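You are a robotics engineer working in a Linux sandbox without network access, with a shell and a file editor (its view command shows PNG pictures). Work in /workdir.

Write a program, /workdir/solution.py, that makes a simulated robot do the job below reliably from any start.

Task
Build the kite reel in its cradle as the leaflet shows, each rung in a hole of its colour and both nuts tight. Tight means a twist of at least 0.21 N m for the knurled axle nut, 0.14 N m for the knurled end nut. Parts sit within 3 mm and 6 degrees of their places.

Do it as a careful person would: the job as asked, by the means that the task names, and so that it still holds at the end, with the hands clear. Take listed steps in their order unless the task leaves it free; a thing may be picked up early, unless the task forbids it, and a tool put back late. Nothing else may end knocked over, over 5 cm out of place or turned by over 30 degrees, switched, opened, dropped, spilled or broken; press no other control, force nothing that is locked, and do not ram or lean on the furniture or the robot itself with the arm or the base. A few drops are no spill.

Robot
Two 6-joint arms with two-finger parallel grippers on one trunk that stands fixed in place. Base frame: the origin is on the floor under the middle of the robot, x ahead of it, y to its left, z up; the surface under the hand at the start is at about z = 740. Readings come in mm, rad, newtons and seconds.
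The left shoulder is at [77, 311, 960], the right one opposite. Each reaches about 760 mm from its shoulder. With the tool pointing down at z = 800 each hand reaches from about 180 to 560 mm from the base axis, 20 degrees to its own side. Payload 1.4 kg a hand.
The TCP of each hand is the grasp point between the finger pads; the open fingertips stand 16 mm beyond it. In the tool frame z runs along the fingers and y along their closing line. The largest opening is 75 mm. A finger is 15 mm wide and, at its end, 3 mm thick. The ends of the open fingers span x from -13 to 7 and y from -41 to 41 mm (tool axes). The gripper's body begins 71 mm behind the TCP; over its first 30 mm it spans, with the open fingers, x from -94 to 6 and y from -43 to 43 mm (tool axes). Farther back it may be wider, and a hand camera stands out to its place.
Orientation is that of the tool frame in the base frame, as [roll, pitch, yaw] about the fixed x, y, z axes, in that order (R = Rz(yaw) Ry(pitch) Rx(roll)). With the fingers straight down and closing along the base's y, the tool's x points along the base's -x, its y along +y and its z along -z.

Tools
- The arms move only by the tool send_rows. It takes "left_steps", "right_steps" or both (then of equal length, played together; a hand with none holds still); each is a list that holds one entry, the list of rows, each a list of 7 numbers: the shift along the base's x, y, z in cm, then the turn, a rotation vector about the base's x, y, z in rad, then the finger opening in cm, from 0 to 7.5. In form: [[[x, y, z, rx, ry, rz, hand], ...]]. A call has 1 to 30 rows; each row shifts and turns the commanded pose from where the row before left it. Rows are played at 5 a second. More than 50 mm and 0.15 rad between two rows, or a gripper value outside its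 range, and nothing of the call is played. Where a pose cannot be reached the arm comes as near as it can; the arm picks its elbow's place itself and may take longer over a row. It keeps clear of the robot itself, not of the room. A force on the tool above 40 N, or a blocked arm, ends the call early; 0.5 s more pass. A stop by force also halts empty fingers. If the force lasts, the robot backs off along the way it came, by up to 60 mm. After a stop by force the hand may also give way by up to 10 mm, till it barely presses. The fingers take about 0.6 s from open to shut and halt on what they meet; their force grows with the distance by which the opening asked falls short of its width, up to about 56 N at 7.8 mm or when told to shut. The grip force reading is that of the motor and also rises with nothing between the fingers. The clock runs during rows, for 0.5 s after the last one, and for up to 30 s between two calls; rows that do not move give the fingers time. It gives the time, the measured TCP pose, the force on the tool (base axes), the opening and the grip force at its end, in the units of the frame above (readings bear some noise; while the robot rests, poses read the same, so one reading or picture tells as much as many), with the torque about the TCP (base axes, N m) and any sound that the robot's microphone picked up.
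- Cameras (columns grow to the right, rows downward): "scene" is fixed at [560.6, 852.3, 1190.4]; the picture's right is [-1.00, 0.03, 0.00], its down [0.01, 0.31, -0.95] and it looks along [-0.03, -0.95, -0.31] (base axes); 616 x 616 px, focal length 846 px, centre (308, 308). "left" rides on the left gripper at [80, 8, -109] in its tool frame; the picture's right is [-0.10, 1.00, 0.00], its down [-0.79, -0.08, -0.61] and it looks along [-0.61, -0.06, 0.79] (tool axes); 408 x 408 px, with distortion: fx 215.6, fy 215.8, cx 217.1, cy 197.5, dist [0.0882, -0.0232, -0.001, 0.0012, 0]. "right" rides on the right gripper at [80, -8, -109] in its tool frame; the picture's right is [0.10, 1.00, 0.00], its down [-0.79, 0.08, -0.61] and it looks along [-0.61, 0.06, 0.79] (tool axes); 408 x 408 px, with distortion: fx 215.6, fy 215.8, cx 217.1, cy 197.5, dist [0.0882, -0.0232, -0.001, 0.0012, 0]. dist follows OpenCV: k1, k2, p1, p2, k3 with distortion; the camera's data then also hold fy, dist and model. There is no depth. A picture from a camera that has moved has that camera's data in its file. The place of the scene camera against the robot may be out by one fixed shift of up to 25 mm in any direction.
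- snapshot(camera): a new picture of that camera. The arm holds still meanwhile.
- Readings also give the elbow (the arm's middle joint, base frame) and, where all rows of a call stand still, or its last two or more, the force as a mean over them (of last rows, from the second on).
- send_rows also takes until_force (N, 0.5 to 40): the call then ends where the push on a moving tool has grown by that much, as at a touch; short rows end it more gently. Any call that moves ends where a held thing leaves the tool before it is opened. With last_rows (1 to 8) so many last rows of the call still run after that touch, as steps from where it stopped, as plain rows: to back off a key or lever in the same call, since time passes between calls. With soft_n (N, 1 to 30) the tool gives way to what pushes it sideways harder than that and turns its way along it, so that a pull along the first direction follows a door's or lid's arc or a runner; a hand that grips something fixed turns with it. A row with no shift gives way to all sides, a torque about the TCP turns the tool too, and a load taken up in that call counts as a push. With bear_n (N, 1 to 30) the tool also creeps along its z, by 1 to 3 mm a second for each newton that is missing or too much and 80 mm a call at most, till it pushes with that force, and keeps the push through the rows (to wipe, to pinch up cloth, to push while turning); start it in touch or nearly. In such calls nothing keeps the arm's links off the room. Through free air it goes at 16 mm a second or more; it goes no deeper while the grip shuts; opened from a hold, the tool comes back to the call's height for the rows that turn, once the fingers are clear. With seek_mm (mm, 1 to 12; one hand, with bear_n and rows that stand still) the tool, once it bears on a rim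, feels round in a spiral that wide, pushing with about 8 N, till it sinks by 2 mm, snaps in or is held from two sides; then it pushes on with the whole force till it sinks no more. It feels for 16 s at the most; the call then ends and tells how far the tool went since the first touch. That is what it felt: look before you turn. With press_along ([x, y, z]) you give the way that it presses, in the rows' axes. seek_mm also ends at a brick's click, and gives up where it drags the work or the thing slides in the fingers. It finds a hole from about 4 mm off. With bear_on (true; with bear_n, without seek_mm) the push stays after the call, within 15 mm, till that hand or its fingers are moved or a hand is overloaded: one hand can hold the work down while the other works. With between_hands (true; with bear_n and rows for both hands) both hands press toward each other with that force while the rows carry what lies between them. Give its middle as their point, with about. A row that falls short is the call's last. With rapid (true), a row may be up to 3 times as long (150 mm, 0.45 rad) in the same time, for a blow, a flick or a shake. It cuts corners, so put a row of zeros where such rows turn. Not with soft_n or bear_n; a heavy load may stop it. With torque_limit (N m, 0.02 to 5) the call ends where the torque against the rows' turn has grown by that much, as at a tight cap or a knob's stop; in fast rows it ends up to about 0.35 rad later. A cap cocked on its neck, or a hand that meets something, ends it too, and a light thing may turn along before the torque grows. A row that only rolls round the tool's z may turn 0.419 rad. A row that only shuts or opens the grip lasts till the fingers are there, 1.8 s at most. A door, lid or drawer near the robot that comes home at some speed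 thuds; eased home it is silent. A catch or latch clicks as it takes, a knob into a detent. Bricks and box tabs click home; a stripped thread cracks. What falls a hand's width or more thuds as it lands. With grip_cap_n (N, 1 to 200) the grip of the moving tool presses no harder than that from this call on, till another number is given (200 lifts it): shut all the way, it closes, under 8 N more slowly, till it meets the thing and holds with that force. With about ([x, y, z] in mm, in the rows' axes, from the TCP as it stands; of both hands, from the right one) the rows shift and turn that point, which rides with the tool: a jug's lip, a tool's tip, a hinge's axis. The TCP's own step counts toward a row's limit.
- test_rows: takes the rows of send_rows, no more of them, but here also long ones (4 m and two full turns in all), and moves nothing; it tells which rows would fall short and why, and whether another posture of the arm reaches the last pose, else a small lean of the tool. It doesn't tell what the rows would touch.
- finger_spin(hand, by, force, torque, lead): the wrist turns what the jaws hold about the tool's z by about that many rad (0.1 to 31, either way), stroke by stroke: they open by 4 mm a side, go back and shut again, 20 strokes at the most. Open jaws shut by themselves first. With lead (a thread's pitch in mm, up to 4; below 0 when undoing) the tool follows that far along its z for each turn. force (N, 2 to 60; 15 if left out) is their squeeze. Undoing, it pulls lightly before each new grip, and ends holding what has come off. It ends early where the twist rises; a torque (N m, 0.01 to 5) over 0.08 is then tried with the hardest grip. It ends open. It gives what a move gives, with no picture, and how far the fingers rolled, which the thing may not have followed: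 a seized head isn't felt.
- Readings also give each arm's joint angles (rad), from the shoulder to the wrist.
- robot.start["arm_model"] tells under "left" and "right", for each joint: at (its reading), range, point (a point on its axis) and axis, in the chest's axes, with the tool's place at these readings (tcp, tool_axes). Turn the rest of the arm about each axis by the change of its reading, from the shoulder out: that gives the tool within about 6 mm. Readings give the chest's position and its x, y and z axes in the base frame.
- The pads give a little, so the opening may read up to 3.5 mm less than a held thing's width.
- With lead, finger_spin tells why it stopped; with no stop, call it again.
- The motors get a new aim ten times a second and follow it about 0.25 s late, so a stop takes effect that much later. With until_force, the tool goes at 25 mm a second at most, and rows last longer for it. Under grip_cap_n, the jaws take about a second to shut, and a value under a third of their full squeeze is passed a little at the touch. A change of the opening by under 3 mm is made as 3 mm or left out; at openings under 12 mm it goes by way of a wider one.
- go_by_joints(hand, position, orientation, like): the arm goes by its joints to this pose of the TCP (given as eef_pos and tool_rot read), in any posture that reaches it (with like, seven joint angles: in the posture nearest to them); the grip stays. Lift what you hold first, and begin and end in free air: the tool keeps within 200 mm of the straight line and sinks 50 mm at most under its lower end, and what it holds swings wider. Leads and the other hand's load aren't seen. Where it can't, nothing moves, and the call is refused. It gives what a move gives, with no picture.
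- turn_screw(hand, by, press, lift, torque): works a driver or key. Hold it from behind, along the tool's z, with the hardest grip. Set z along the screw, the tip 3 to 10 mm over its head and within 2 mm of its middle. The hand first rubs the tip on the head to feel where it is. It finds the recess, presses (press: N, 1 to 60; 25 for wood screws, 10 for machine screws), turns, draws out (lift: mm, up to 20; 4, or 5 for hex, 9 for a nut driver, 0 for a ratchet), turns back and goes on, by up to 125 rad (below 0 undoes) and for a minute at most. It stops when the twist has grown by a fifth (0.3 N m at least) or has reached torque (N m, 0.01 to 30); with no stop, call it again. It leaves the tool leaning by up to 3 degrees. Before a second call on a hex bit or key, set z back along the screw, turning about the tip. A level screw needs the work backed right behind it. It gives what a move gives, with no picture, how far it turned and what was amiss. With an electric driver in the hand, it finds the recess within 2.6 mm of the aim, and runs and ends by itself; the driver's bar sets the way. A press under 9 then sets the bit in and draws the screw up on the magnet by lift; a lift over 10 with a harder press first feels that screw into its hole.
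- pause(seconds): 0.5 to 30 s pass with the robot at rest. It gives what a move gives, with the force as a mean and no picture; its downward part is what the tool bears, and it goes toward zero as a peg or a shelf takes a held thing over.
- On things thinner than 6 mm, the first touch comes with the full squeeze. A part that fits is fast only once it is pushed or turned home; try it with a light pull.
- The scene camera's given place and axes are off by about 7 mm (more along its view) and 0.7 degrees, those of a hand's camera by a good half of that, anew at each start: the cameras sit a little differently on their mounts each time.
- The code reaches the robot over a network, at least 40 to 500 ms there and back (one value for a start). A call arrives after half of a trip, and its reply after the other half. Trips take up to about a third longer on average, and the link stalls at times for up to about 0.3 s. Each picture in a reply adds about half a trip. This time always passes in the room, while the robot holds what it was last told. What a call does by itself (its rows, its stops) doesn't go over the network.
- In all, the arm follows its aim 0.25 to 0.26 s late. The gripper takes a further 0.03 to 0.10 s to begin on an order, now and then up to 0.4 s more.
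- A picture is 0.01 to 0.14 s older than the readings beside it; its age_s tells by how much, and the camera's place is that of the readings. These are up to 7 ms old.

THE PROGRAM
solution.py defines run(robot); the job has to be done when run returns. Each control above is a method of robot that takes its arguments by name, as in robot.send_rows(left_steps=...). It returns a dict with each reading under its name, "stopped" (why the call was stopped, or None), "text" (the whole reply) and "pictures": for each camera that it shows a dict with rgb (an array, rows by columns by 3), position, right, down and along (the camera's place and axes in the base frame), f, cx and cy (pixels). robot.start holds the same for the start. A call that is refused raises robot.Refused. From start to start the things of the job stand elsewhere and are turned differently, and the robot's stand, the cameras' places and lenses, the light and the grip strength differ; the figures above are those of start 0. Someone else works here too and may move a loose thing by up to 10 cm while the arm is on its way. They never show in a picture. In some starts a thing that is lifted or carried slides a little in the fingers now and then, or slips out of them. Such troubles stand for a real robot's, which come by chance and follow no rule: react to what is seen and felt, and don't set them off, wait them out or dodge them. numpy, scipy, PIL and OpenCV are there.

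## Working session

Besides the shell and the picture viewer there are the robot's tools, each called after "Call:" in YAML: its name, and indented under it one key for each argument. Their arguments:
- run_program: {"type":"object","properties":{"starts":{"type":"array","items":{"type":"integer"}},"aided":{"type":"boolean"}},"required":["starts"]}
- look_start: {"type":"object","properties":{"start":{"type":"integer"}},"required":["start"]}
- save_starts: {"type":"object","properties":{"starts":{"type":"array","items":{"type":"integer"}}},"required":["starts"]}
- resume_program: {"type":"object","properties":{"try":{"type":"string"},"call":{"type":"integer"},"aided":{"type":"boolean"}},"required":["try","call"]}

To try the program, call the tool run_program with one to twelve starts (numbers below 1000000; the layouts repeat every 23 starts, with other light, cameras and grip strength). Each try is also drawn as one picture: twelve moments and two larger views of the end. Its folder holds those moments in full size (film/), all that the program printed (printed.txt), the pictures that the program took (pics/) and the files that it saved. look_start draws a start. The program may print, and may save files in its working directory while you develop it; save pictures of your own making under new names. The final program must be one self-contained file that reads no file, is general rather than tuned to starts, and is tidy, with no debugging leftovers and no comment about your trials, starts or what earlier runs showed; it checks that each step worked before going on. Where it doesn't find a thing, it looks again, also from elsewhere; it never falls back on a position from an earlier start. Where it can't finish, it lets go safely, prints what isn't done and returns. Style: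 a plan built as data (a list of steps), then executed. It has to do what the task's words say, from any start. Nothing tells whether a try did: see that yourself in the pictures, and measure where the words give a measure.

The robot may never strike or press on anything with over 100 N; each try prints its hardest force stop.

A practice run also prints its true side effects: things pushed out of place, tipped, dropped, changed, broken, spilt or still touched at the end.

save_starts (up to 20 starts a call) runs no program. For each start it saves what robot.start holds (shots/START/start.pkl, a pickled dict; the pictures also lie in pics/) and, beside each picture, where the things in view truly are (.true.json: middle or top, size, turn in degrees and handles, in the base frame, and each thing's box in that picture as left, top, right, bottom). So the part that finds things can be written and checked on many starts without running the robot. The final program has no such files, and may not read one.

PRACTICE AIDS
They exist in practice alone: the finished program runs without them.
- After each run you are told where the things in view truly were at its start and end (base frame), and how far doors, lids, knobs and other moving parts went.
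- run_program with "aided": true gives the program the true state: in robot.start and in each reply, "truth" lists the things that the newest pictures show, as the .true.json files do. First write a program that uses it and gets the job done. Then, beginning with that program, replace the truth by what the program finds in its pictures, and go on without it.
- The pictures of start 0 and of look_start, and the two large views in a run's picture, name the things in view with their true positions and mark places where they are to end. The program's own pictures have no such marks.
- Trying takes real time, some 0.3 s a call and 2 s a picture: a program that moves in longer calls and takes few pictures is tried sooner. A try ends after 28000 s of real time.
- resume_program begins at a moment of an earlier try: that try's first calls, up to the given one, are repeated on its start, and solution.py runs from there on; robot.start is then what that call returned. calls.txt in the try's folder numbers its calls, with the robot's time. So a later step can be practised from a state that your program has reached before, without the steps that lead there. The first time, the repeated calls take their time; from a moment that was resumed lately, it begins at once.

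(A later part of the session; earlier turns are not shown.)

View /tmp/m.png

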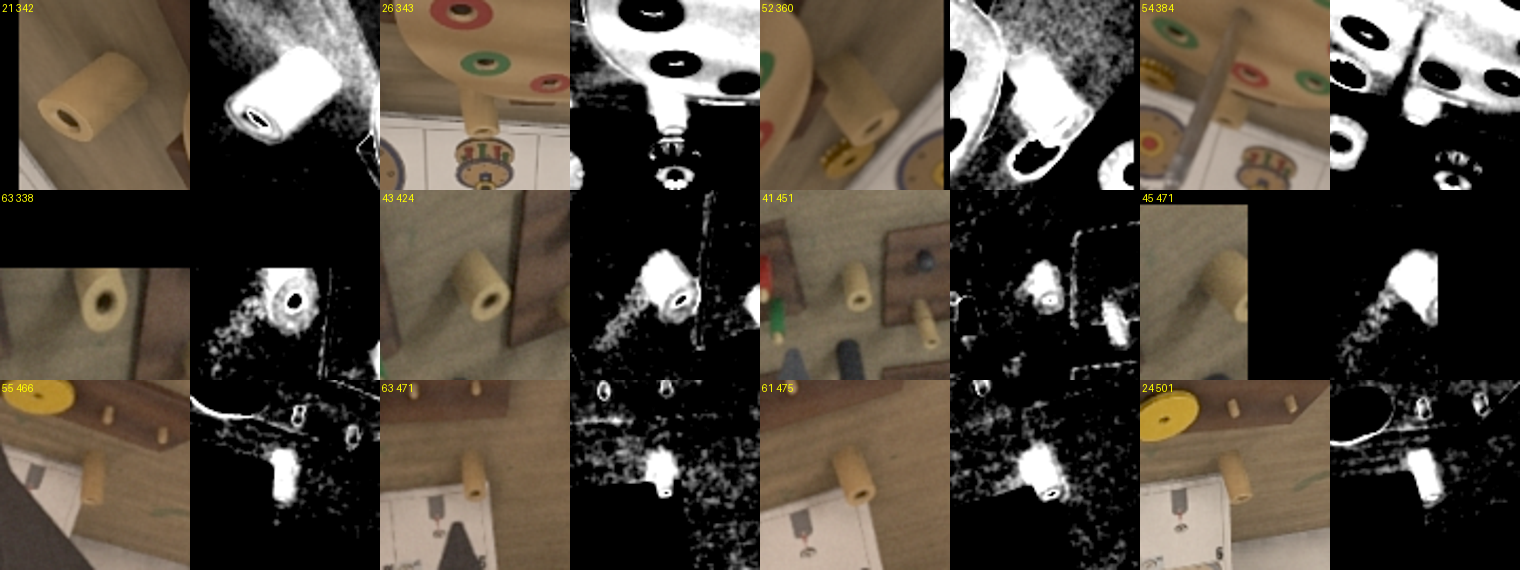

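```bash
cd /workdir && wc -l src/*.py dev/*.py && cat src/00_head.py src/10_geometry.py src/20_solids.py
```

```text
   13 src/00_head.py
  138 src/10_geometry.py
  131 src/20_solids.py
   67 src/25_kinds.py
   96 src/30_vision.py
  222 src/35_fit.py
   89 src/40_find.py
  234 src/50_arm.py
  100 src/60_survey.py
   28 dev/cam.py
   24 dev/e1.py
   27 dev/e2.py
   19 dev/e3.py
   37 dev/e4.py
   17 dev/e5.py
   20 dev/e6.py
   18 dev/e7.py
   17 dev/e8.py
   48 dev/exp_common.py
   87 dev/fit0.py
   45 dev/fit1.py
   31 dev/fit2.py
   35 dev/fit3.py
   33 dev/fitfinger.py
   15 dev/harness.py
   47 dev/kin.py
    1 dev/layouts.py
    7 dev/lib.py
   99 dev/mech.py
   64 dev/off.py
   60 dev/off2.py
   10 dev/r1.py
   41 dev/truecradle.py
 1920 total
"""Builds the kite reel in its cradle."""
from dataclasses import dataclass, field

import cv2
import numpy as np
from numpy import radians as rad
from numpy.linalg import norm
from scipy.optimize import least_squares
from scipy.sparse.csgraph import dijkstra
from scipy.spatial import ConvexHull
from scipy.spatial.transform import Rotation


# ----------------------------------------------------------------------------
# Frames (4x4, may be stacked) and the arm's kinematics
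# ----------------------------------------------------------------------------
X, Y, Z = 0, 1, 2
SIDE = {"left": 1.0, "right": -1.0}
UPPER_ARM, FOREARM, WRIST, ELBOW_BEND = 264.0, 252.3, 73.9, 0.24
TCP_FROM_WRIST = np.array([44.0, 0.0, 166.4])
JOINT_LOW = np.array([-2.5, -1.535, -0.205, -1.535, -1.535, -2.059])
JOINT_HIGH = np.array([2.5, 2.059, 2.814, 1.535, 1.535, 2.059])
SWING_BACKLASH = rad(0.09)


def turn(axis, angle):
    angle = np.asarray(angle, float)
    i, j = (axis + 1) % 3, (axis + 2) % 3
    m = np.zeros(angle.shape + (4, 4))
    m[..., axis, axis] = m[..., 3, 3] = 1.0
    m[..., i, i] = m[..., j, j] = np.cos(angle)
    m[..., j, i] = np.sin(angle)
    m[..., i, j] = -m[..., j, i]
    return m


def shift(*xyz):
    """A translation, given as one vector or as x, y, z."""
    v = np.asarray(xyz[0], float) if len(xyz) == 1 else np.stack(np.broadcast_arrays(*xyz), -1)
    m = np.tile(np.eye(4), v.shape[:-1] + (1, 1))
    m[..., :3, 3] = v
    return m


def nudge(six):
    """A small change of pose: three shifts and a rotation vector."""
    m = shift(six[:3])
    m[:3, :3] = cv2.Rodrigues(np.array(six[3:], float))[0]
    return m


def inverse(pose):
    return np.linalg.inv(pose)


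def place(pose):
    return pose[..., :3, 3]


def carry(pose, points):
    return points @ np.swapaxes(pose[..., :3, :3], -1, -2) + pose[..., None, :3, 3]


def rotation_between(a, b):
    return Rotation.from_matrix(b[:3, :3] @ a[:3, :3].T).as_rotvec()


def unit(v):
    return v / np.maximum(norm(v, axis=-1, keepdims=True), 1e-9)


def circle(radius, z=0.0, count=24):
    a = np.arange(count) * 2 * np.pi / count
    return np.stack([radius * np.cos(a), radius * np.sin(a), np.full(count, float(z))], 1)


def leaning(heading, tilt, roll=0.0):
    """Fingers down, then swung by tilt toward heading, the camera underneath."""
    return turn(Z, heading) @ turn(Y, np.pi - np.asarray(tilt)) @ turn(Z, roll)


def links(q):
    """Frames of elbow, forearm end, wrist and tool, from the arm's base."""
    q = np.moveaxis(np.asarray(q, float), -1, 0)
    elbow = turn(Z, q[0]) @ shift(20, 0, 0) @ turn(Y, q[1]) @ shift(0, 0, UPPER_ARM)
    forearm = elbow @ turn(Y, q[2]) @ shift(0, 0, FOREARM)
    wrist = forearm @ turn(Y, q[3] + ELBOW_BEND) @ shift(0, 0, WRIST)
    return elbow, forearm, wrist, wrist @ turn(X, q[4]) @ turn(Z, q[5]) @ shift(TCP_FROM_WRIST)


def joints(tool):
    """Joint angles for tool poses given from the arm's base, and the reach to spare."""
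    w = place(tool @ shift(-TCP_FROM_WRIST))
    swing = np.arctan2(w[..., 1], w[..., 0])
    m = turn(Z, -swing) @ tool
    pitch = np.arctan2(m[..., 0, 2], m[..., 2, 2]) % (2 * np.pi)
    out = np.hypot(w[..., 0], w[..., 1]) - 20 - WRIST * np.sin(pitch)
    up = w[..., 2] - WRIST * np.cos(pitch)
    far = np.hypot(out, up)
    bend = np.arccos(np.clip((far**2 - UPPER_ARM**2 - FOREARM**2) / (2 * UPPER_ARM * FOREARM), -1, 1))
    lean = np.arctan2(out, up) - np.arctan2(FOREARM * np.sin(bend), UPPER_ARM + FOREARM * np.cos(bend))
    q = [swing, lean, bend, pitch - lean - bend - ELBOW_BEND,
         -np.arcsin(np.clip(m[..., 1, 2], -1, 1)), np.arctan2(m[..., 1, 0], m[..., 1, 1])]
    return np.stack(q, -1), UPPER_ARM + FOREARM - far


class ArmModel:
    """How the readings of one arm relate to where its tool and camera truly are."""

    # Joint zeros, base shift, camera mount and how much the joints sag.
    EXPECTED = np.r_[rad([0, -0.45, -0.3, 0.5, 0, 0]), np.zeros(9), rad(1)]
    SPREAD = np.r_[rad([1, 0.5, 0.5, 3.5, 2.5, 3.5]), [20, 10, 5], [3, 3, 6], rad([0.35] * 3), rad(0.25)]

    def __init__(self, hand):
        self.read_base = shift(60, 300 * SIDE[hand], 960)
        self.read_mount = np.eye(4)
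        self.wood = USUAL_WOOD
        self.set(self.EXPECTED)

    def set(self, errors):
        self.errors = errors
        self.base = shift(errors[6:9]) @ self.read_base
        self.mount = self.read_mount @ nudge(errors[9:15])

    def joint_error(self, q):
        _, lean, bend, nod, wag, roll = np.moveaxis(q, -1, 0)
        out, down = np.sin(lean + bend + nod + ELBOW_BEND), np.cos(lean + bend + nod + ELBOW_BEND)
        sag = [0 * lean,
               0.44 * np.sin(lean) + 0.27 * np.sin(lean + bend) + 0.09 * out * np.cos(wag),
               0.18 * np.sin(lean + bend) + 0.21 * out * np.cos(wag),
               0.23 * out * np.cos(wag) + 0.50 * down * np.cos(roll),
               0.18 * down * np.sin(wag) - 0.39 * down * np.sin(roll),
               0.57 * down * np.sin(wag) * np.cos(roll) - 0.22 * out * np.sin(roll)]
        return self.errors[:6] + self.errors[15] * np.stack(sag, -1)

    def true_joints(self, read_tool):
        q = joints(inverse(self.read_base) @ read_tool)[0]
        return q + self.joint_error(q)

    def read_tool(self, q):
        return self.read_base @ links(q - self.joint_error(q - self.errors[:6]))[3]

    def tool(self, q):
        return self.base @ links(q)[3]

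    def solve(self, tool, spare=2.0):
        """True joint angles for tool poses, and whether the arm can take them."""
        q, reach = joints(inverse(self.base) @ tool)
        read = q - self.errors[:6]
        inside = (read > JOINT_LOW + 0.05) & (read < JOINT_HIGH - 0.05)
        return q, inside.all(-1) & (reach > spare)


# ----------------------------------------------------------------------------
# Shapes of the kit and of the hands
# ----------------------------------------------------------------------------
BENCH = 740.0
DISC_TOP = BENCH + 52.7
AXLE_TOP = BENCH + 234.0
HOLE_CIRCLE = 52.0
HOLES = circle(HOLE_CIRCLE, count=8)
HOLE_COLOURS = ["red", "green"] * 4


class Solid:
    """A convex body, kept as its corners and its faces."""

    def __init__(self, corners, faces=None):
        self.corners = np.asarray(corners, float)
        self.faces = np.unique(ConvexHull(self.corners).equations.round(6), axis=0) if faces is None else faces

    def at(self, pose):
        return Solid(carry(pose, self.corners), self.faces @ inverse(pose))

    def distance(self, points):
        return (points @ self.faces[:, :3].T + self.faces[:, 3]).max(-1)

    def hides(self, points, eye, margin):
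        """Which points lie behind this body, grown by margin, as seen from eye."""
        start = self.faces[:, :3] @ eye + self.faces[:, 3] - margin
        rate = (points - eye) @ self.faces[:, :3].T
        share = -start / np.where(np.abs(rate) < 1e-9, 1e-9, rate)
        enter = np.where(rate < 0, share, 0).max(-1)
        leave = np.where(rate < 0, 1, share).min(-1)
        return enter < np.minimum(leave, 1)


@dataclass
class Drum:
    """A round piece of a thing, about the thing's z; flat where low equals high, not looked for without paint."""
    radius: float
    low: float
    high: float
    paint: str
    centre: tuple = (0.0, 0.0, 0.0)

    def __post_init__(self):
        self.middle = np.add(self.centre, [0, 0, (self.low + self.high) / 2])
        ends = [circle(self.radius, z, 12) + self.centre for z in (self.low, self.high)]
        self.solid = Solid(np.vstack(ends)) if self.high > self.low else None

    def skin(self, step=6.0):
        """Points all over the side and the ends."""
        rings = [(self.radius, z) for z in np.linspace(self.low, self.high, int((self.high - self.low) / step) + 2)]
        rings += [(r, z) for r in np.arange(self.radius - 1.5 * step, 2, -1.5 * step) for z in (self.low, self.high)]
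        return np.vstack([circle(r, z, int(6.3 * r / step) + 2) for r, z in rings]) + self.centre

    def shows_outline(self, eye, pixel):
        return self.paint and (self.solid or self.radius * unit(eye - self.middle)[2] > 1.2 * pixel)

    def outline(self, eye, step):
        """Points along the outline as seen from eye, and the outline's direction there."""
        eye = eye - self.centre
        facing = np.arctan2(eye[1], eye[0])
        half = np.arccos(min(self.radius / norm(eye[:2]), 1.0))
        points, along = [], []
        for z, side in ((self.high, 1), (self.low, -1))[:2 if self.solid else 1]:
            first, last = (half, 2 * np.pi - half) if (eye[2] - z) * side > 0 else (-half, half)
            first, last = (first, last) if self.solid else (0, 2 * np.pi)
            a = facing + spread(first, last, min(step / self.radius, 0.5))
            points.append(np.c_[self.radius * np.cos(a), self.radius * np.sin(a), 0 * a + z])
            along.append(np.c_[-np.sin(a), np.cos(a), 0 * a])
        for a in (facing - half, facing + half) if self.solid else ():
            z = spread(self.low, self.high, step)
            points.append(np.c_[0 * z + self.radius * np.cos(a), 0 * z + self.radius * np.sin(a), z])
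            along.append(np.tile([0.0, 0.0, 1.0], (len(z), 1)))
        return np.vstack(points) + self.centre, np.vstack(along)


class Wire:
    """An outline given as a chain of points round a middle."""
    solid = None

    def __init__(self, chain, middle, paint):
        self.chain, self.middle, self.paint = np.asarray(chain, float), np.asarray(middle, float), paint

    def shows_outline(self, eye, pixel):
        return True

    def outline(self, eye, step):
        pieces = [(a + np.outer(spread(0, 1, 0.5 * step / norm(b - a)), b - a), unit(b - a))
                  for a, b in zip(self.chain, self.chain[1:])]
        return np.vstack([p for p, _ in pieces]), np.vstack([0 * p + along for p, along in pieces])


def spread(first, last, step):
    count = max(1, int(round((last - first) / step)))
    return first + (np.arange(count) + 0.5) * (last - first) / count


def slab(profile, half_width, middle=0.0):
    """A solid from its (x, z) profile in the tool frame."""
    return Solid([(x, middle + y, z) for x, z in profile for y in (-half_width, half_width)])


FINGER = Solid([(x, y, z) for x, z, thick in ((7.3, 14.8, 3), (-5, 16, 3), (-13, 12, 4), (7.3, -16, 10), (7.3, -46, 21),
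                                              (7.3, -71, 25), (-92, -71, 25)) for y in (0, thick)])
PALM = slab([(6, -71), (-94, -71), (-94, -101), (6, -101)], 44)
MOTOR = slab([(-12, -101), (-76, -101), (-76, -200), (-12, -200)], 33)
CAMERA = {hand: slab([(100.5, -123), (88, -105), (70, -118), (83, -136)], 13, 8 * s) for hand, s in SIDE.items()}
CAMERA_ROD = {hand: slab([(86, -112), (86, -128), (-14, -152), (-14, -134)], 8, 6 * s) for hand, s in SIDE.items()}
CAMERA_SQUINT = rad(52.4)


def hand_solids(hand, gap):
    """The two fingers, then the rest of the hand, in the tool frame."""
    finger = FINGER.at(shift(0, gap / 2, 0))
    return [finger, finger.at(np.diag([1.0, -1, 1, 1])), PALM, MOTOR, CAMERA[hand], CAMERA_ROD[hand]]


FINGER_EDGE = np.array([(-26, 0, -14.5), (-12, 0, 6.2), (-2.8, 0, 15.4), (7.3, 0.15, 14.8), (7.3, 2.57, 14.8),
                        (7.3, 3.95, 8), (7.3, 5.9, -4), (7.3, 9.45, -18)])


def finger_edges(gap):
    """The ends of both fingers as their own camera sees them, in the tool frame."""
    return [Wire((FINGER_EDGE + [0, gap / 2, 0]) * [1, s, 1], (3, s * (gap / 2 + 1.5), -5), "dark") for s in (1, -1)]


RINGS = [Drum(11.0, 0, 0, colour, hole) for hole, colour in zip(HOLES, HOLE_COLOURS)]
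REEL_POINTS = np.vstack([np.outer(np.arange(0, AXLE_TOP - DISC_TOP + 2, 4), [0, 0, 1]),
                         circle(75, count=60), circle(50, count=30), circle(25, count=12)])
```

```bash
cd /workdir && cat src/25_kinds.py src/30_vision.py src/35_fit.py
```

```text
@dataclass
class Kind:
    """A kind of part, about its middle, and the ways to grip it, the liked ones first.

    Tilts are the fingers' angle to the part's axis, bites how far they reach down from its top,
    and leads how far the axis lies ahead of the TCP."""
    name: str
    drums: list
    width: float
    height: float
    rests: tuple
    squeeze: float
    tilts: tuple
    bites: tuple
    leads: tuple
    turns: int = 60
    reversible: bool = True

    def __post_init__(self):
        self.radius = max(drum.radius for drum in self.drums)
        self.paint = self.drums[0].paint
        self.skin = np.vstack([drum.skin() for drum in self.drums if drum.solid])


def bore(radius, z, centre=(0.0, 0.0, 0.0)):
    return Drum(radius, z, z, "dark", centre)


def rung(colour):
    drums = [Drum(6.9, -24.3, 24.3, colour), Drum(3.9, 24.3, 33, "pale"), Drum(3.9, -33, -24.3, "pale")]
    return Kind(colour + " rung", drums, 13.5, 67, (8,), 25, (58, 52, 64, 70), (29,), (2, 7))


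def washer(name, drums, height, squeeze):
    return Kind(name, drums, 2 * drums[0].radius, height, (15, 8, 0), squeeze, (53, 50, 56, 59), (8, 5.5, 3.5), (7,))


RUNGS = {colour: rung(colour) for colour in ("red", "green")}
HUB = Kind("hub tube", [Drum(10.8, -24.6, 24.6, "pale")], 21.5, 50, (0, 8), 20, (59, 63, 67, 71), (29, 21, 14), (3, 7, 11))
CHEEK = Kind("top cheek", [Drum(15.4, -2, 11.3, "blue"), Drum(75, -11.5, -2, None), Drum(70.3, -2, -2, "blue"),
                           *(bore(3.9, -2, hole) for hole in HOLES)],
             30.5, 23, (0,), 50, (56, 53, 59), (9,), (6,), turns=8, reversible=False)
STEEL = washer("steel washer", [Drum(13.8, -1.3, 1.3, "steel"), bore(3.9, 1.3)], 4, 20)
NYLON = washer("nylon washer", [Drum(10.7, -1.7, 1.7, "nylon"), bore(3.1, 1.7)], 4, 16)
GUARD = washer("finger guard", [Drum(25.7, -2.3, 2.3, "yellow")], 5, 20)
SLEEVE = Kind("rubber sleeve", [Drum(13.6, -34.5, 34.5, "black")], 26.5, 70, (0, 8), 15,
              (60, 65, 70, 75), (45, 32, 21, 14), (4, 8, 12))
AXLE_NUT = Kind("axle nut", [Drum(14.6, -4.5, 6.2, "brass"), bore(4, 6.2)], 29, 14, (0, 8), 28,
                (53, 50, 56), (10, 7.5, 5), (7,))
END_NUT = Kind("end nut", [Drum(13.5, -9, 7, "red")], 26.5, 19, (0, 8), 22, (53, 50, 56), (15, 12, 9.5), (7,), reversible=False)


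@dataclass(eq=False)
class Part:
    """One part of the kit and where it was last seen."""
    kind: Kind
    pose: np.ndarray
    views: list = field(default_factory=list)
    fitted: bool = False

    def solids(self, pose=None):
        return [drum.solid.at(self.pose if pose is None else pose) for drum in self.kind.drums if drum.solid]

    def points(self):
        return carry(self.pose, self.kind.skin)


# ----------------------------------------------------------------------------
# Pictures
# ----------------------------------------------------------------------------
# Bounds on log green, log red/green and log blue/green, all against the wood of the bottom cheek, and their softness.
PAINTS = {
    "red": ((-2.4, 0.4, 0.3), (0.40, 3.0, 0.22), (-0.25, 0.45, 0.15)),
    "green": ((-1.8, 0.4, 0.3), (-3.0, -0.36, 0.18), (-0.7, 0.10, 0.12)),
    "blue": ((-2.2, 0.4, 0.3), (-3.0, -0.35, 0.15), (0.60, 3.0, 0.20)),
    "yellow": ((-0.8, 1.2, 0.5), (-0.12, 0.15, 0.10), (-3.0, -0.55, 0.35)),
    "brass": ((-1.6, 0.8, 0.5), (-0.05, 0.30, 0.10), (-3.0, -0.35, 0.25)),
    "pale": ((-0.6, 0.8, 0.5), (-0.08, 0.06, 0.07), (-0.25, 0.00, 0.11)),
    "steel": ((-0.8, 0.8, 0.6), (-0.27, -0.13, 0.08), (0.28, 0.50, 0.10)),
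    "nylon": ((0.1, 1.4, 0.8), (-0.27, -0.13, 0.08), (0.28, 0.50, 0.10)),
    "black": ((-3.0, -0.70, 0.35), (-0.30, -0.09, 0.08), (0.25, 0.60, 0.10)),
    "dark": ((-4.0, -0.70, 0.80), (-3.0, 3.0, 1.0), (-3.0, 3.0, 1.0)),
    "board": ((-1.6, -0.40, 0.20), (0.06, 0.35, 0.06), (0.0, 0.30, 0.10)),
}
USUAL_WOOD = np.array([130.0, 100.0, 63.5])


def lookup(image, pixels):
    flat = pixels.reshape(-1, 2).astype(np.float32)
    rows = np.resize(flat, (len(flat) // 1024 + 1, 1024, 2))
    found = cv2.remap(image, rows, None, cv2.INTER_LINEAR, borderMode=cv2.BORDER_REPLICATE)
    return found.reshape((-1,) + image.shape[2:])[:len(flat)].reshape(pixels.shape[:-1] + image.shape[2:])


def camera_pose(picture):
    pose = shift(picture["position"])
    axes = np.array([picture["right"], picture["down"], picture["along"]], float).T
    pose[:3, :3] = Rotation.from_matrix(axes).as_matrix()
    return pose


class View:
    """One picture of a hand's camera."""

    def __init__(self, picture, model, hand, gap, slack):
        self.model, self.hand, self.gap, self.slack = model, hand, gap, slack
        self.colour = cv2.GaussianBlur(np.asarray(picture["rgb"], np.float32), (0, 0), 0.7)
        self.focal = np.array([picture["f"], picture["fy"]])
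        self.middle = np.array([picture["cx"], picture["cy"]])
        self.lens = np.array(picture["dist"], float)
        self.read_camera = camera_pose(picture)
        self.locate()

    def locate(self):
        self.q = self.model.true_joints(self.read_camera @ inverse(self.model.read_mount)) + self.slack
        self.tool = self.model.tool(self.q)
        self.camera = self.tool @ self.model.mount
        self.own_hand = [solid.at(self.tool) for solid in hand_solids(self.hand, self.gap)[:4]]
        self.paints = {}

    def project(self, points, camera=None):
        camera = self.camera if camera is None else camera
        local = (points - place(camera)) @ camera[:3, :3]
        flat = local[..., :2] / np.maximum(local[..., 2:], 1e-3)
        k1, k2, p1, p2, k3 = self.lens
        x, y = flat[..., 0], flat[..., 1]
        r2 = np.minimum(x * x + y * y, 2.6)
        gain = 1 + r2 * (k1 + r2 * (k2 + r2 * k3))
        bent = [x * gain + 2 * p1 * x * y + p2 * (r2 + 2 * x * x), y * gain + 2 * p2 * x * y + p1 * (r2 + 2 * y * y)]
        return np.stack(bent, -1) * self.focal + self.middle

    def on_level(self, pixels, z):
        """Where the pixels' rays meet the level z."""
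        flat = cv2.undistortPoints(((pixels - self.middle) / self.focal)[:, None], np.eye(3), self.lens)[:, 0]
        rays = np.c_[flat, np.ones(len(flat))] @ self.camera[:3, :3].T
        return place(self.camera) + rays * (z - self.camera[2, 3]) / np.minimum(rays[:, 2:], -1e-3)

    def inside(self, pixels, border=3):
        return ((pixels > border) & (pixels < np.array(self.colour.shape[1::-1]) - 1 - border)).all(-1)

    def shows(self, points, screens=()):
        """Which points lie in the picture and are hidden neither by the hand nor by the screens."""
        ahead = carry(inverse(self.camera), points)
        seen = (ahead[:, 2] > 0.55 * norm(ahead, axis=-1)) & self.inside(self.project(points))
        for solid in self.own_hand + list(screens):
            seen[seen] = ~solid.hides(points[seen], place(self.camera), 1.0)
        return seen

    def paint(self, name):
        """How much each pixel looks like that paint, from 0 to 1."""
        if name not in self.paints:
            red, green, blue = np.moveaxis(np.log(self.colour / self.model.wood.astype(np.float32) + 0.06), -1, 0)
            self.paints[name] = np.prod([np.clip(1 - np.maximum(low - value, value - high) / soft, 0, 1) for value, (low, high, soft)
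                                         in zip((green, red - green, blue - green), PAINTS[name])], axis=0)
        return self.paints[name]

    def edge_strength(self, pixels, outward, paint):
        """The contrast across each pixel, and how much it looks like the border of that paint."""
        contrast = norm(lookup(self.colour, pixels + 0.7 * outward) - lookup(self.colour, pixels - 0.7 * outward), axis=-1)
        within, without = (lookup(self.paint(paint), pixels + s * outward) for s in (-1.7, 1.7))
        return contrast, contrast / (contrast + 8) * np.maximum(within - 0.6 * without, 0)


# ----------------------------------------------------------------------------
# Fitting the outlines of known things to pictures
# ----------------------------------------------------------------------------
JOINT_PLAY = rad([0.06, 0.04, 0.04, 0.06, 0.12, 0.12])


class Trace:
    """The outline of a thing in one view, as far as it is not hidden."""

    def __init__(self, view, drums, pose, screens=(), step_px=2.5):
        self.view = view
        eye = carry(inverse(pose), place(view.camera)[None])[0]
        points, outward, paints = [np.zeros((0, 3))], [np.zeros((0, 2))], []
        for drum in drums:
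            pixel = norm(eye - drum.middle) / view.focal[0]
            if not drum.shows_outline(eye, pixel):
                continue
            local, along = drum.outline(eye, step_px * pixel)
            world = carry(pose, local)
            pixels = view.project(world)
            across = unit(view.project(carry(pose, local + 0.1 * along)) - pixels) @ [[0, 1], [-1, 0]]
            across *= np.sign((across * (pixels - view.project(carry(pose, drum.middle[None])))).sum(1))[:, None]
            seen = view.inside(pixels) if isinstance(drum, Wire) else view.shows(world, screens)
            for other in drums:
                if other is not drum and other.solid:
                    seen &= ~other.solid.hides(local, eye, -0.3)
            points.append(local[seen])
            outward.append(across[seen])
            paints += [drum.paint] * seen.sum()
        self.points, self.outward, self.paints = np.vstack(points), np.vstack(outward), np.array(paints)
        self.edges, self.weight = np.zeros((len(paints), 2)), np.zeros(len(paints))

    def strength(self, pixels):
        """Contrast and border likeness for pixels shaped (..., points, 2)."""
        contrast, score = np.zeros((2,) + pixels.shape[:-1])
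        for paint in set(self.paints):
            mine = self.paints == paint
            contrast[..., mine], score[..., mine] = self.view.edge_strength(pixels[..., mine, :], self.outward[mine], paint)
        return contrast, score * self.view.inside(pixels)

    def best_slide(self, pixels, reach):
        """The shift in the picture that lays the outline best on what is seen."""
        steps = np.arange(-reach, reach + 0.1)
        slides = np.stack(np.meshgrid(steps, steps), -1).reshape(-1, 1, 2)
        score = self.strength(pixels + slides)[1].sum(-1) * (1 - 0.2 * (slides[:, 0] ** 2).sum(-1) / reach**2)
        return slides[score.argmax()]

    def snap(self, pixels, reach):
        """Finds the edge next to each outline point, to a fraction of a pixel."""
        steps = np.arange(-reach - 1, reach + 1.1, 0.5)
        contrast, score = self.strength(pixels + steps[:, None, None] * self.outward)
        before, here, after = contrast[:-2], contrast[1:-1], contrast[2:]
        score = score[1:-1] * ((here >= before) & (here > after)) / (1 + 0.5 * (steps[1:-1, None] / reach) ** 2)
        best = score.argmax(0), np.arange(len(pixels))
        offset = 0.25 * (before - after)[best] / np.minimum((before - 2 * here + after)[best], -1e-6)
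        self.edges = pixels + (steps[1:-1][best[0]] + np.clip(offset, -0.5, 0.5))[:, None] * self.outward
        self.weight = np.clip(4 * score[best] - 0.2, 0, 1)

    def misfit(self, pixels):
        return ((pixels - self.edges) * self.outward).sum(-1)


def ring_blobs(view):
    """Middles of the red and green patches of a picture, with 0 for red and 1 for green."""
    blobs = []
    for kind, paint in enumerate(("red", "green")):
        mask = (view.paint(paint) > 0.5).astype(np.uint8)
        for contour in cv2.findContours(mask, cv2.RETR_EXTERNAL, cv2.CHAIN_APPROX_NONE)[0]:
            m = cv2.moments(cv2.convexHull(contour))
            if 15 < m["m00"] < 2500:
                blobs.append((m["m10"] / m["m00"], m["m01"] / m["m00"], kind))
    return np.array(blobs).reshape(-1, 3)


def guess_disc(view):
    """The pose of the bottom cheek from its wreath of coloured rings, or None."""
    blobs = ring_blobs(view)
    if len(blobs) < 5:
        return None
    spots = view.on_level(blobs[:, :2], DISC_TOP) @ [1, 1j, 0]
    holes = HOLES @ [1, 1j, 0]
    wrong = 99 * (np.arange(8)[:, None] % 2 != blobs[:, 2])
    best = (3.5, None, None, None)
    for i, j in np.argwhere(np.abs(spots[:, None] - spots) < 125):
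        first = int(blobs[i, 2])
        for second in range(first + 1, first + 4):
            scale = (spots[j] - spots[i]) / (holes[second] - holes[first])
            if second % 2 == blobs[j, 2] and 0.8 < abs(scale) < 1.25:
                wreath = spots[i] + scale * (holes - holes[first])
                miss = np.abs(wreath[:, None] - spots) + wrong
                score = np.maximum(1 - miss.min(1) / 12, 0).sum()
                if score > best[0]:
                    best = (score, miss, wreath.mean(), np.angle(scale))
    _, miss, middle, yaw = best
    if miss is None:
        return None
    rough = shift(middle.real, middle.imag, DISC_TOP) @ turn(Z, yaw)
    hit = miss.min(1) < 10
    seen = blobs[miss.argmin(1)[hit], :2]
    fitted = least_squares(lambda x: np.r_[(view.project(carry(rough @ nudge(x), HOLES[hit])) - seen).ravel(), 5 * x[3:]],
                           np.zeros(6), loss="soft_l1")
    return rough @ nudge(fitted.x)


def lay_on(view, drums, pose, slide=0):
    """The pose at which an outline lies on the edges of one view, or None if it finds too few."""
    for reach in (3, 2, 1.5):
        trace = Trace(view, drums, pose)
        if len(trace.points) < 40:
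            return None
        pixels = view.project(carry(pose, trace.points))
        trace.snap(pixels + (trace.best_slide(pixels, slide) if slide else 0), reach)
        scale, slide = np.array([10, 10, 10, 0.1, 0.1, 0.1]), 0

        def misfit(x):
            return np.r_[trace.weight * trace.misfit(view.project(carry(pose @ nudge(x * scale), trace.points))), 0.2 * x]

        fitted = least_squares(misfit, least_squares(misfit, np.zeros(6)).x, loss="cauchy", f_scale=0.4)
        pose = pose @ nudge(fitted.x * scale)
    return pose if np.mean((trace.weight > 0.5) & (np.abs(fitted.fun[:-6]) < 0.6)) > 0.6 else None


def sight_disc(view):
    """The pose of the bottom cheek as this one view shows it, or None."""
    pose = guess_disc(view)
    return None if pose is None else lay_on(view, RINGS, pose)


def sight_fingers(view):
    """The two fingertips in the tool frame, and their pixels; None if they don't stand out."""
    edges = finger_edges(view.gap)
    poses = [lay_on(view, [edge], view.tool, slide=22) for edge in edges]
    if any(pose is None for pose in poses):
        return None
    tips = np.array([edge.chain[3] for edge in edges])
    return tips, np.vstack([view.project(carry(pose, tip[None])) for pose, tip in zip(poses, tips)])


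def calibrate(model, disc, rings, tips, loose):
    """Fits an arm's errors to (view, pixels) of the rings and (view, points, pixels) of its fingertips.

    Returns the disc's pose, refitted if it is loose, and how far the rings of each view remain off, in pixels."""
    read = np.array([view.read_camera for view, _ in rings]) @ inverse(model.read_mount)
    count, slack = len(model.SPREAD), np.array([view.slack for view, _ in rings])

    def moved(x):
        return disc @ shift(100 * x[-3] * loose, 100 * x[-2] * loose, 0) @ turn(Z, 0.3 * x[-1] * loose)

    def misfit(x):
        model.set(model.EXPECTED + x[:count] * model.SPREAD)
        cameras = model.tool(model.true_joints(read) + slack + x[count:-3].reshape(-1, 6) * JOINT_PLAY) @ model.mount
        holes = carry(moved(x), HOLES)
        off = [view.project(holes, camera) - pixels for (view, pixels), camera in zip(rings, cameras)]
        off += [view.project(points, model.mount) - pixels for view, points, pixels in tips]
        return np.r_[np.concatenate(off).ravel() / 0.2, x]

    start = np.r_[(model.errors - model.EXPECTED) / model.SPREAD, np.zeros(6 * len(rings) + 3)]
    fitted = least_squares(misfit, start, method="lm").x
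    return moved(fitted), misfit(fitted)[:16 * len(rings)].reshape(-1, 16).std(1) * 0.2


@dataclass
class Subject:
    """A thing to be fitted: its drums, its pose, and how far each of the pose's six numbers may be off."""
    drums: list
    pose: np.ndarray
    spread: np.ndarray
    screens: list = ()
    support: list = ()

    @property
    def solids(self):
        return [drum.solid.at(self.pose) for drum in self.drums if drum.solid]


def leeway(across, along, tilt, spin=1e-3):
    return np.r_[across, across, along, rad([tilt, tilt, spin])]


CAMERA_PLAY = np.r_[1.0, 1.0, 1.0, rad([0.17] * 3)]


def fit_poses(views, subjects, slide=6, anchored=True):
    """Moves the subjects until their outlines lie on the edges of all views.

    If anchored, the first view sets the frame; the other cameras may be off a little. Each subject's
    support becomes, for each view, the number of outline points that show and the share that found an edge."""
    starts, count = [subject.pose for subject in subjects], 6 * len(subjects)
    x = np.zeros(count + 6 * len(views))

    def poses(x):
        cameras = [view.camera @ nudge(off * CAMERA_PLAY * (k > 0 or not anchored))
                   for k, (view, off) in enumerate(zip(views, x[count:].reshape(-1, 6)))]
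        return [start @ nudge(off * s.spread) for s, start, off in zip(subjects, starts, x.reshape(-1, 6))], cameras

    def outlines(x):
        things, cameras = poses(x)
        return [trace.view.project(carry(things[i], trace.points), cameras[k]) for i, k, trace in traces]

    def misfit(x):
        off = [trace.weight * trace.misfit(pixels) for (_, _, trace), pixels in zip(traces, outlines(x))]
        return np.concatenate(off + [np.zeros(0)])

    for reach in (2.5, 2.0, 1.5):
        traces = [(i, k, Trace(view, s.drums, s.pose, [*s.screens, *(b for o in subjects if o is not s for b in o.solids)]))
                  for i, s in enumerate(subjects) for k, view in enumerate(views)]
        traces = [entry for entry in traces if len(entry[2].points) > 5]
        for (_, _, trace), pixels in zip(traces, outlines(x)):
            trace.snap(pixels + (trace.best_slide(pixels, slide) if slide and reach > 2 else 0), reach)
        for softness in (20.0, 1.2, 0.6) if reach > 2 else (0.6, 0.5):
            off = misfit(x)
            slopes = np.stack([(misfit(x + 1e-3 * step) - off) / 1e-3 for step in np.eye(len(x))], -1)
            weighted = slopes.T / (1 + (off / softness) ** 2)
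            x = x - np.linalg.solve(weighted @ slopes + 0.5 * np.eye(len(x)), weighted @ off + 0.5 * x)
        for subject, pose in zip(subjects, poses(x)[0]):
            subject.pose = pose
    for subject in subjects:
        subject.support = np.zeros((len(views), 2))
    for (i, k, trace), pixels in zip(traces, outlines(x)):
        subjects[i].support[k] = len(pixels), np.mean(trace.weight / (1 + (trace.misfit(pixels) / 0.9) ** 4))
```

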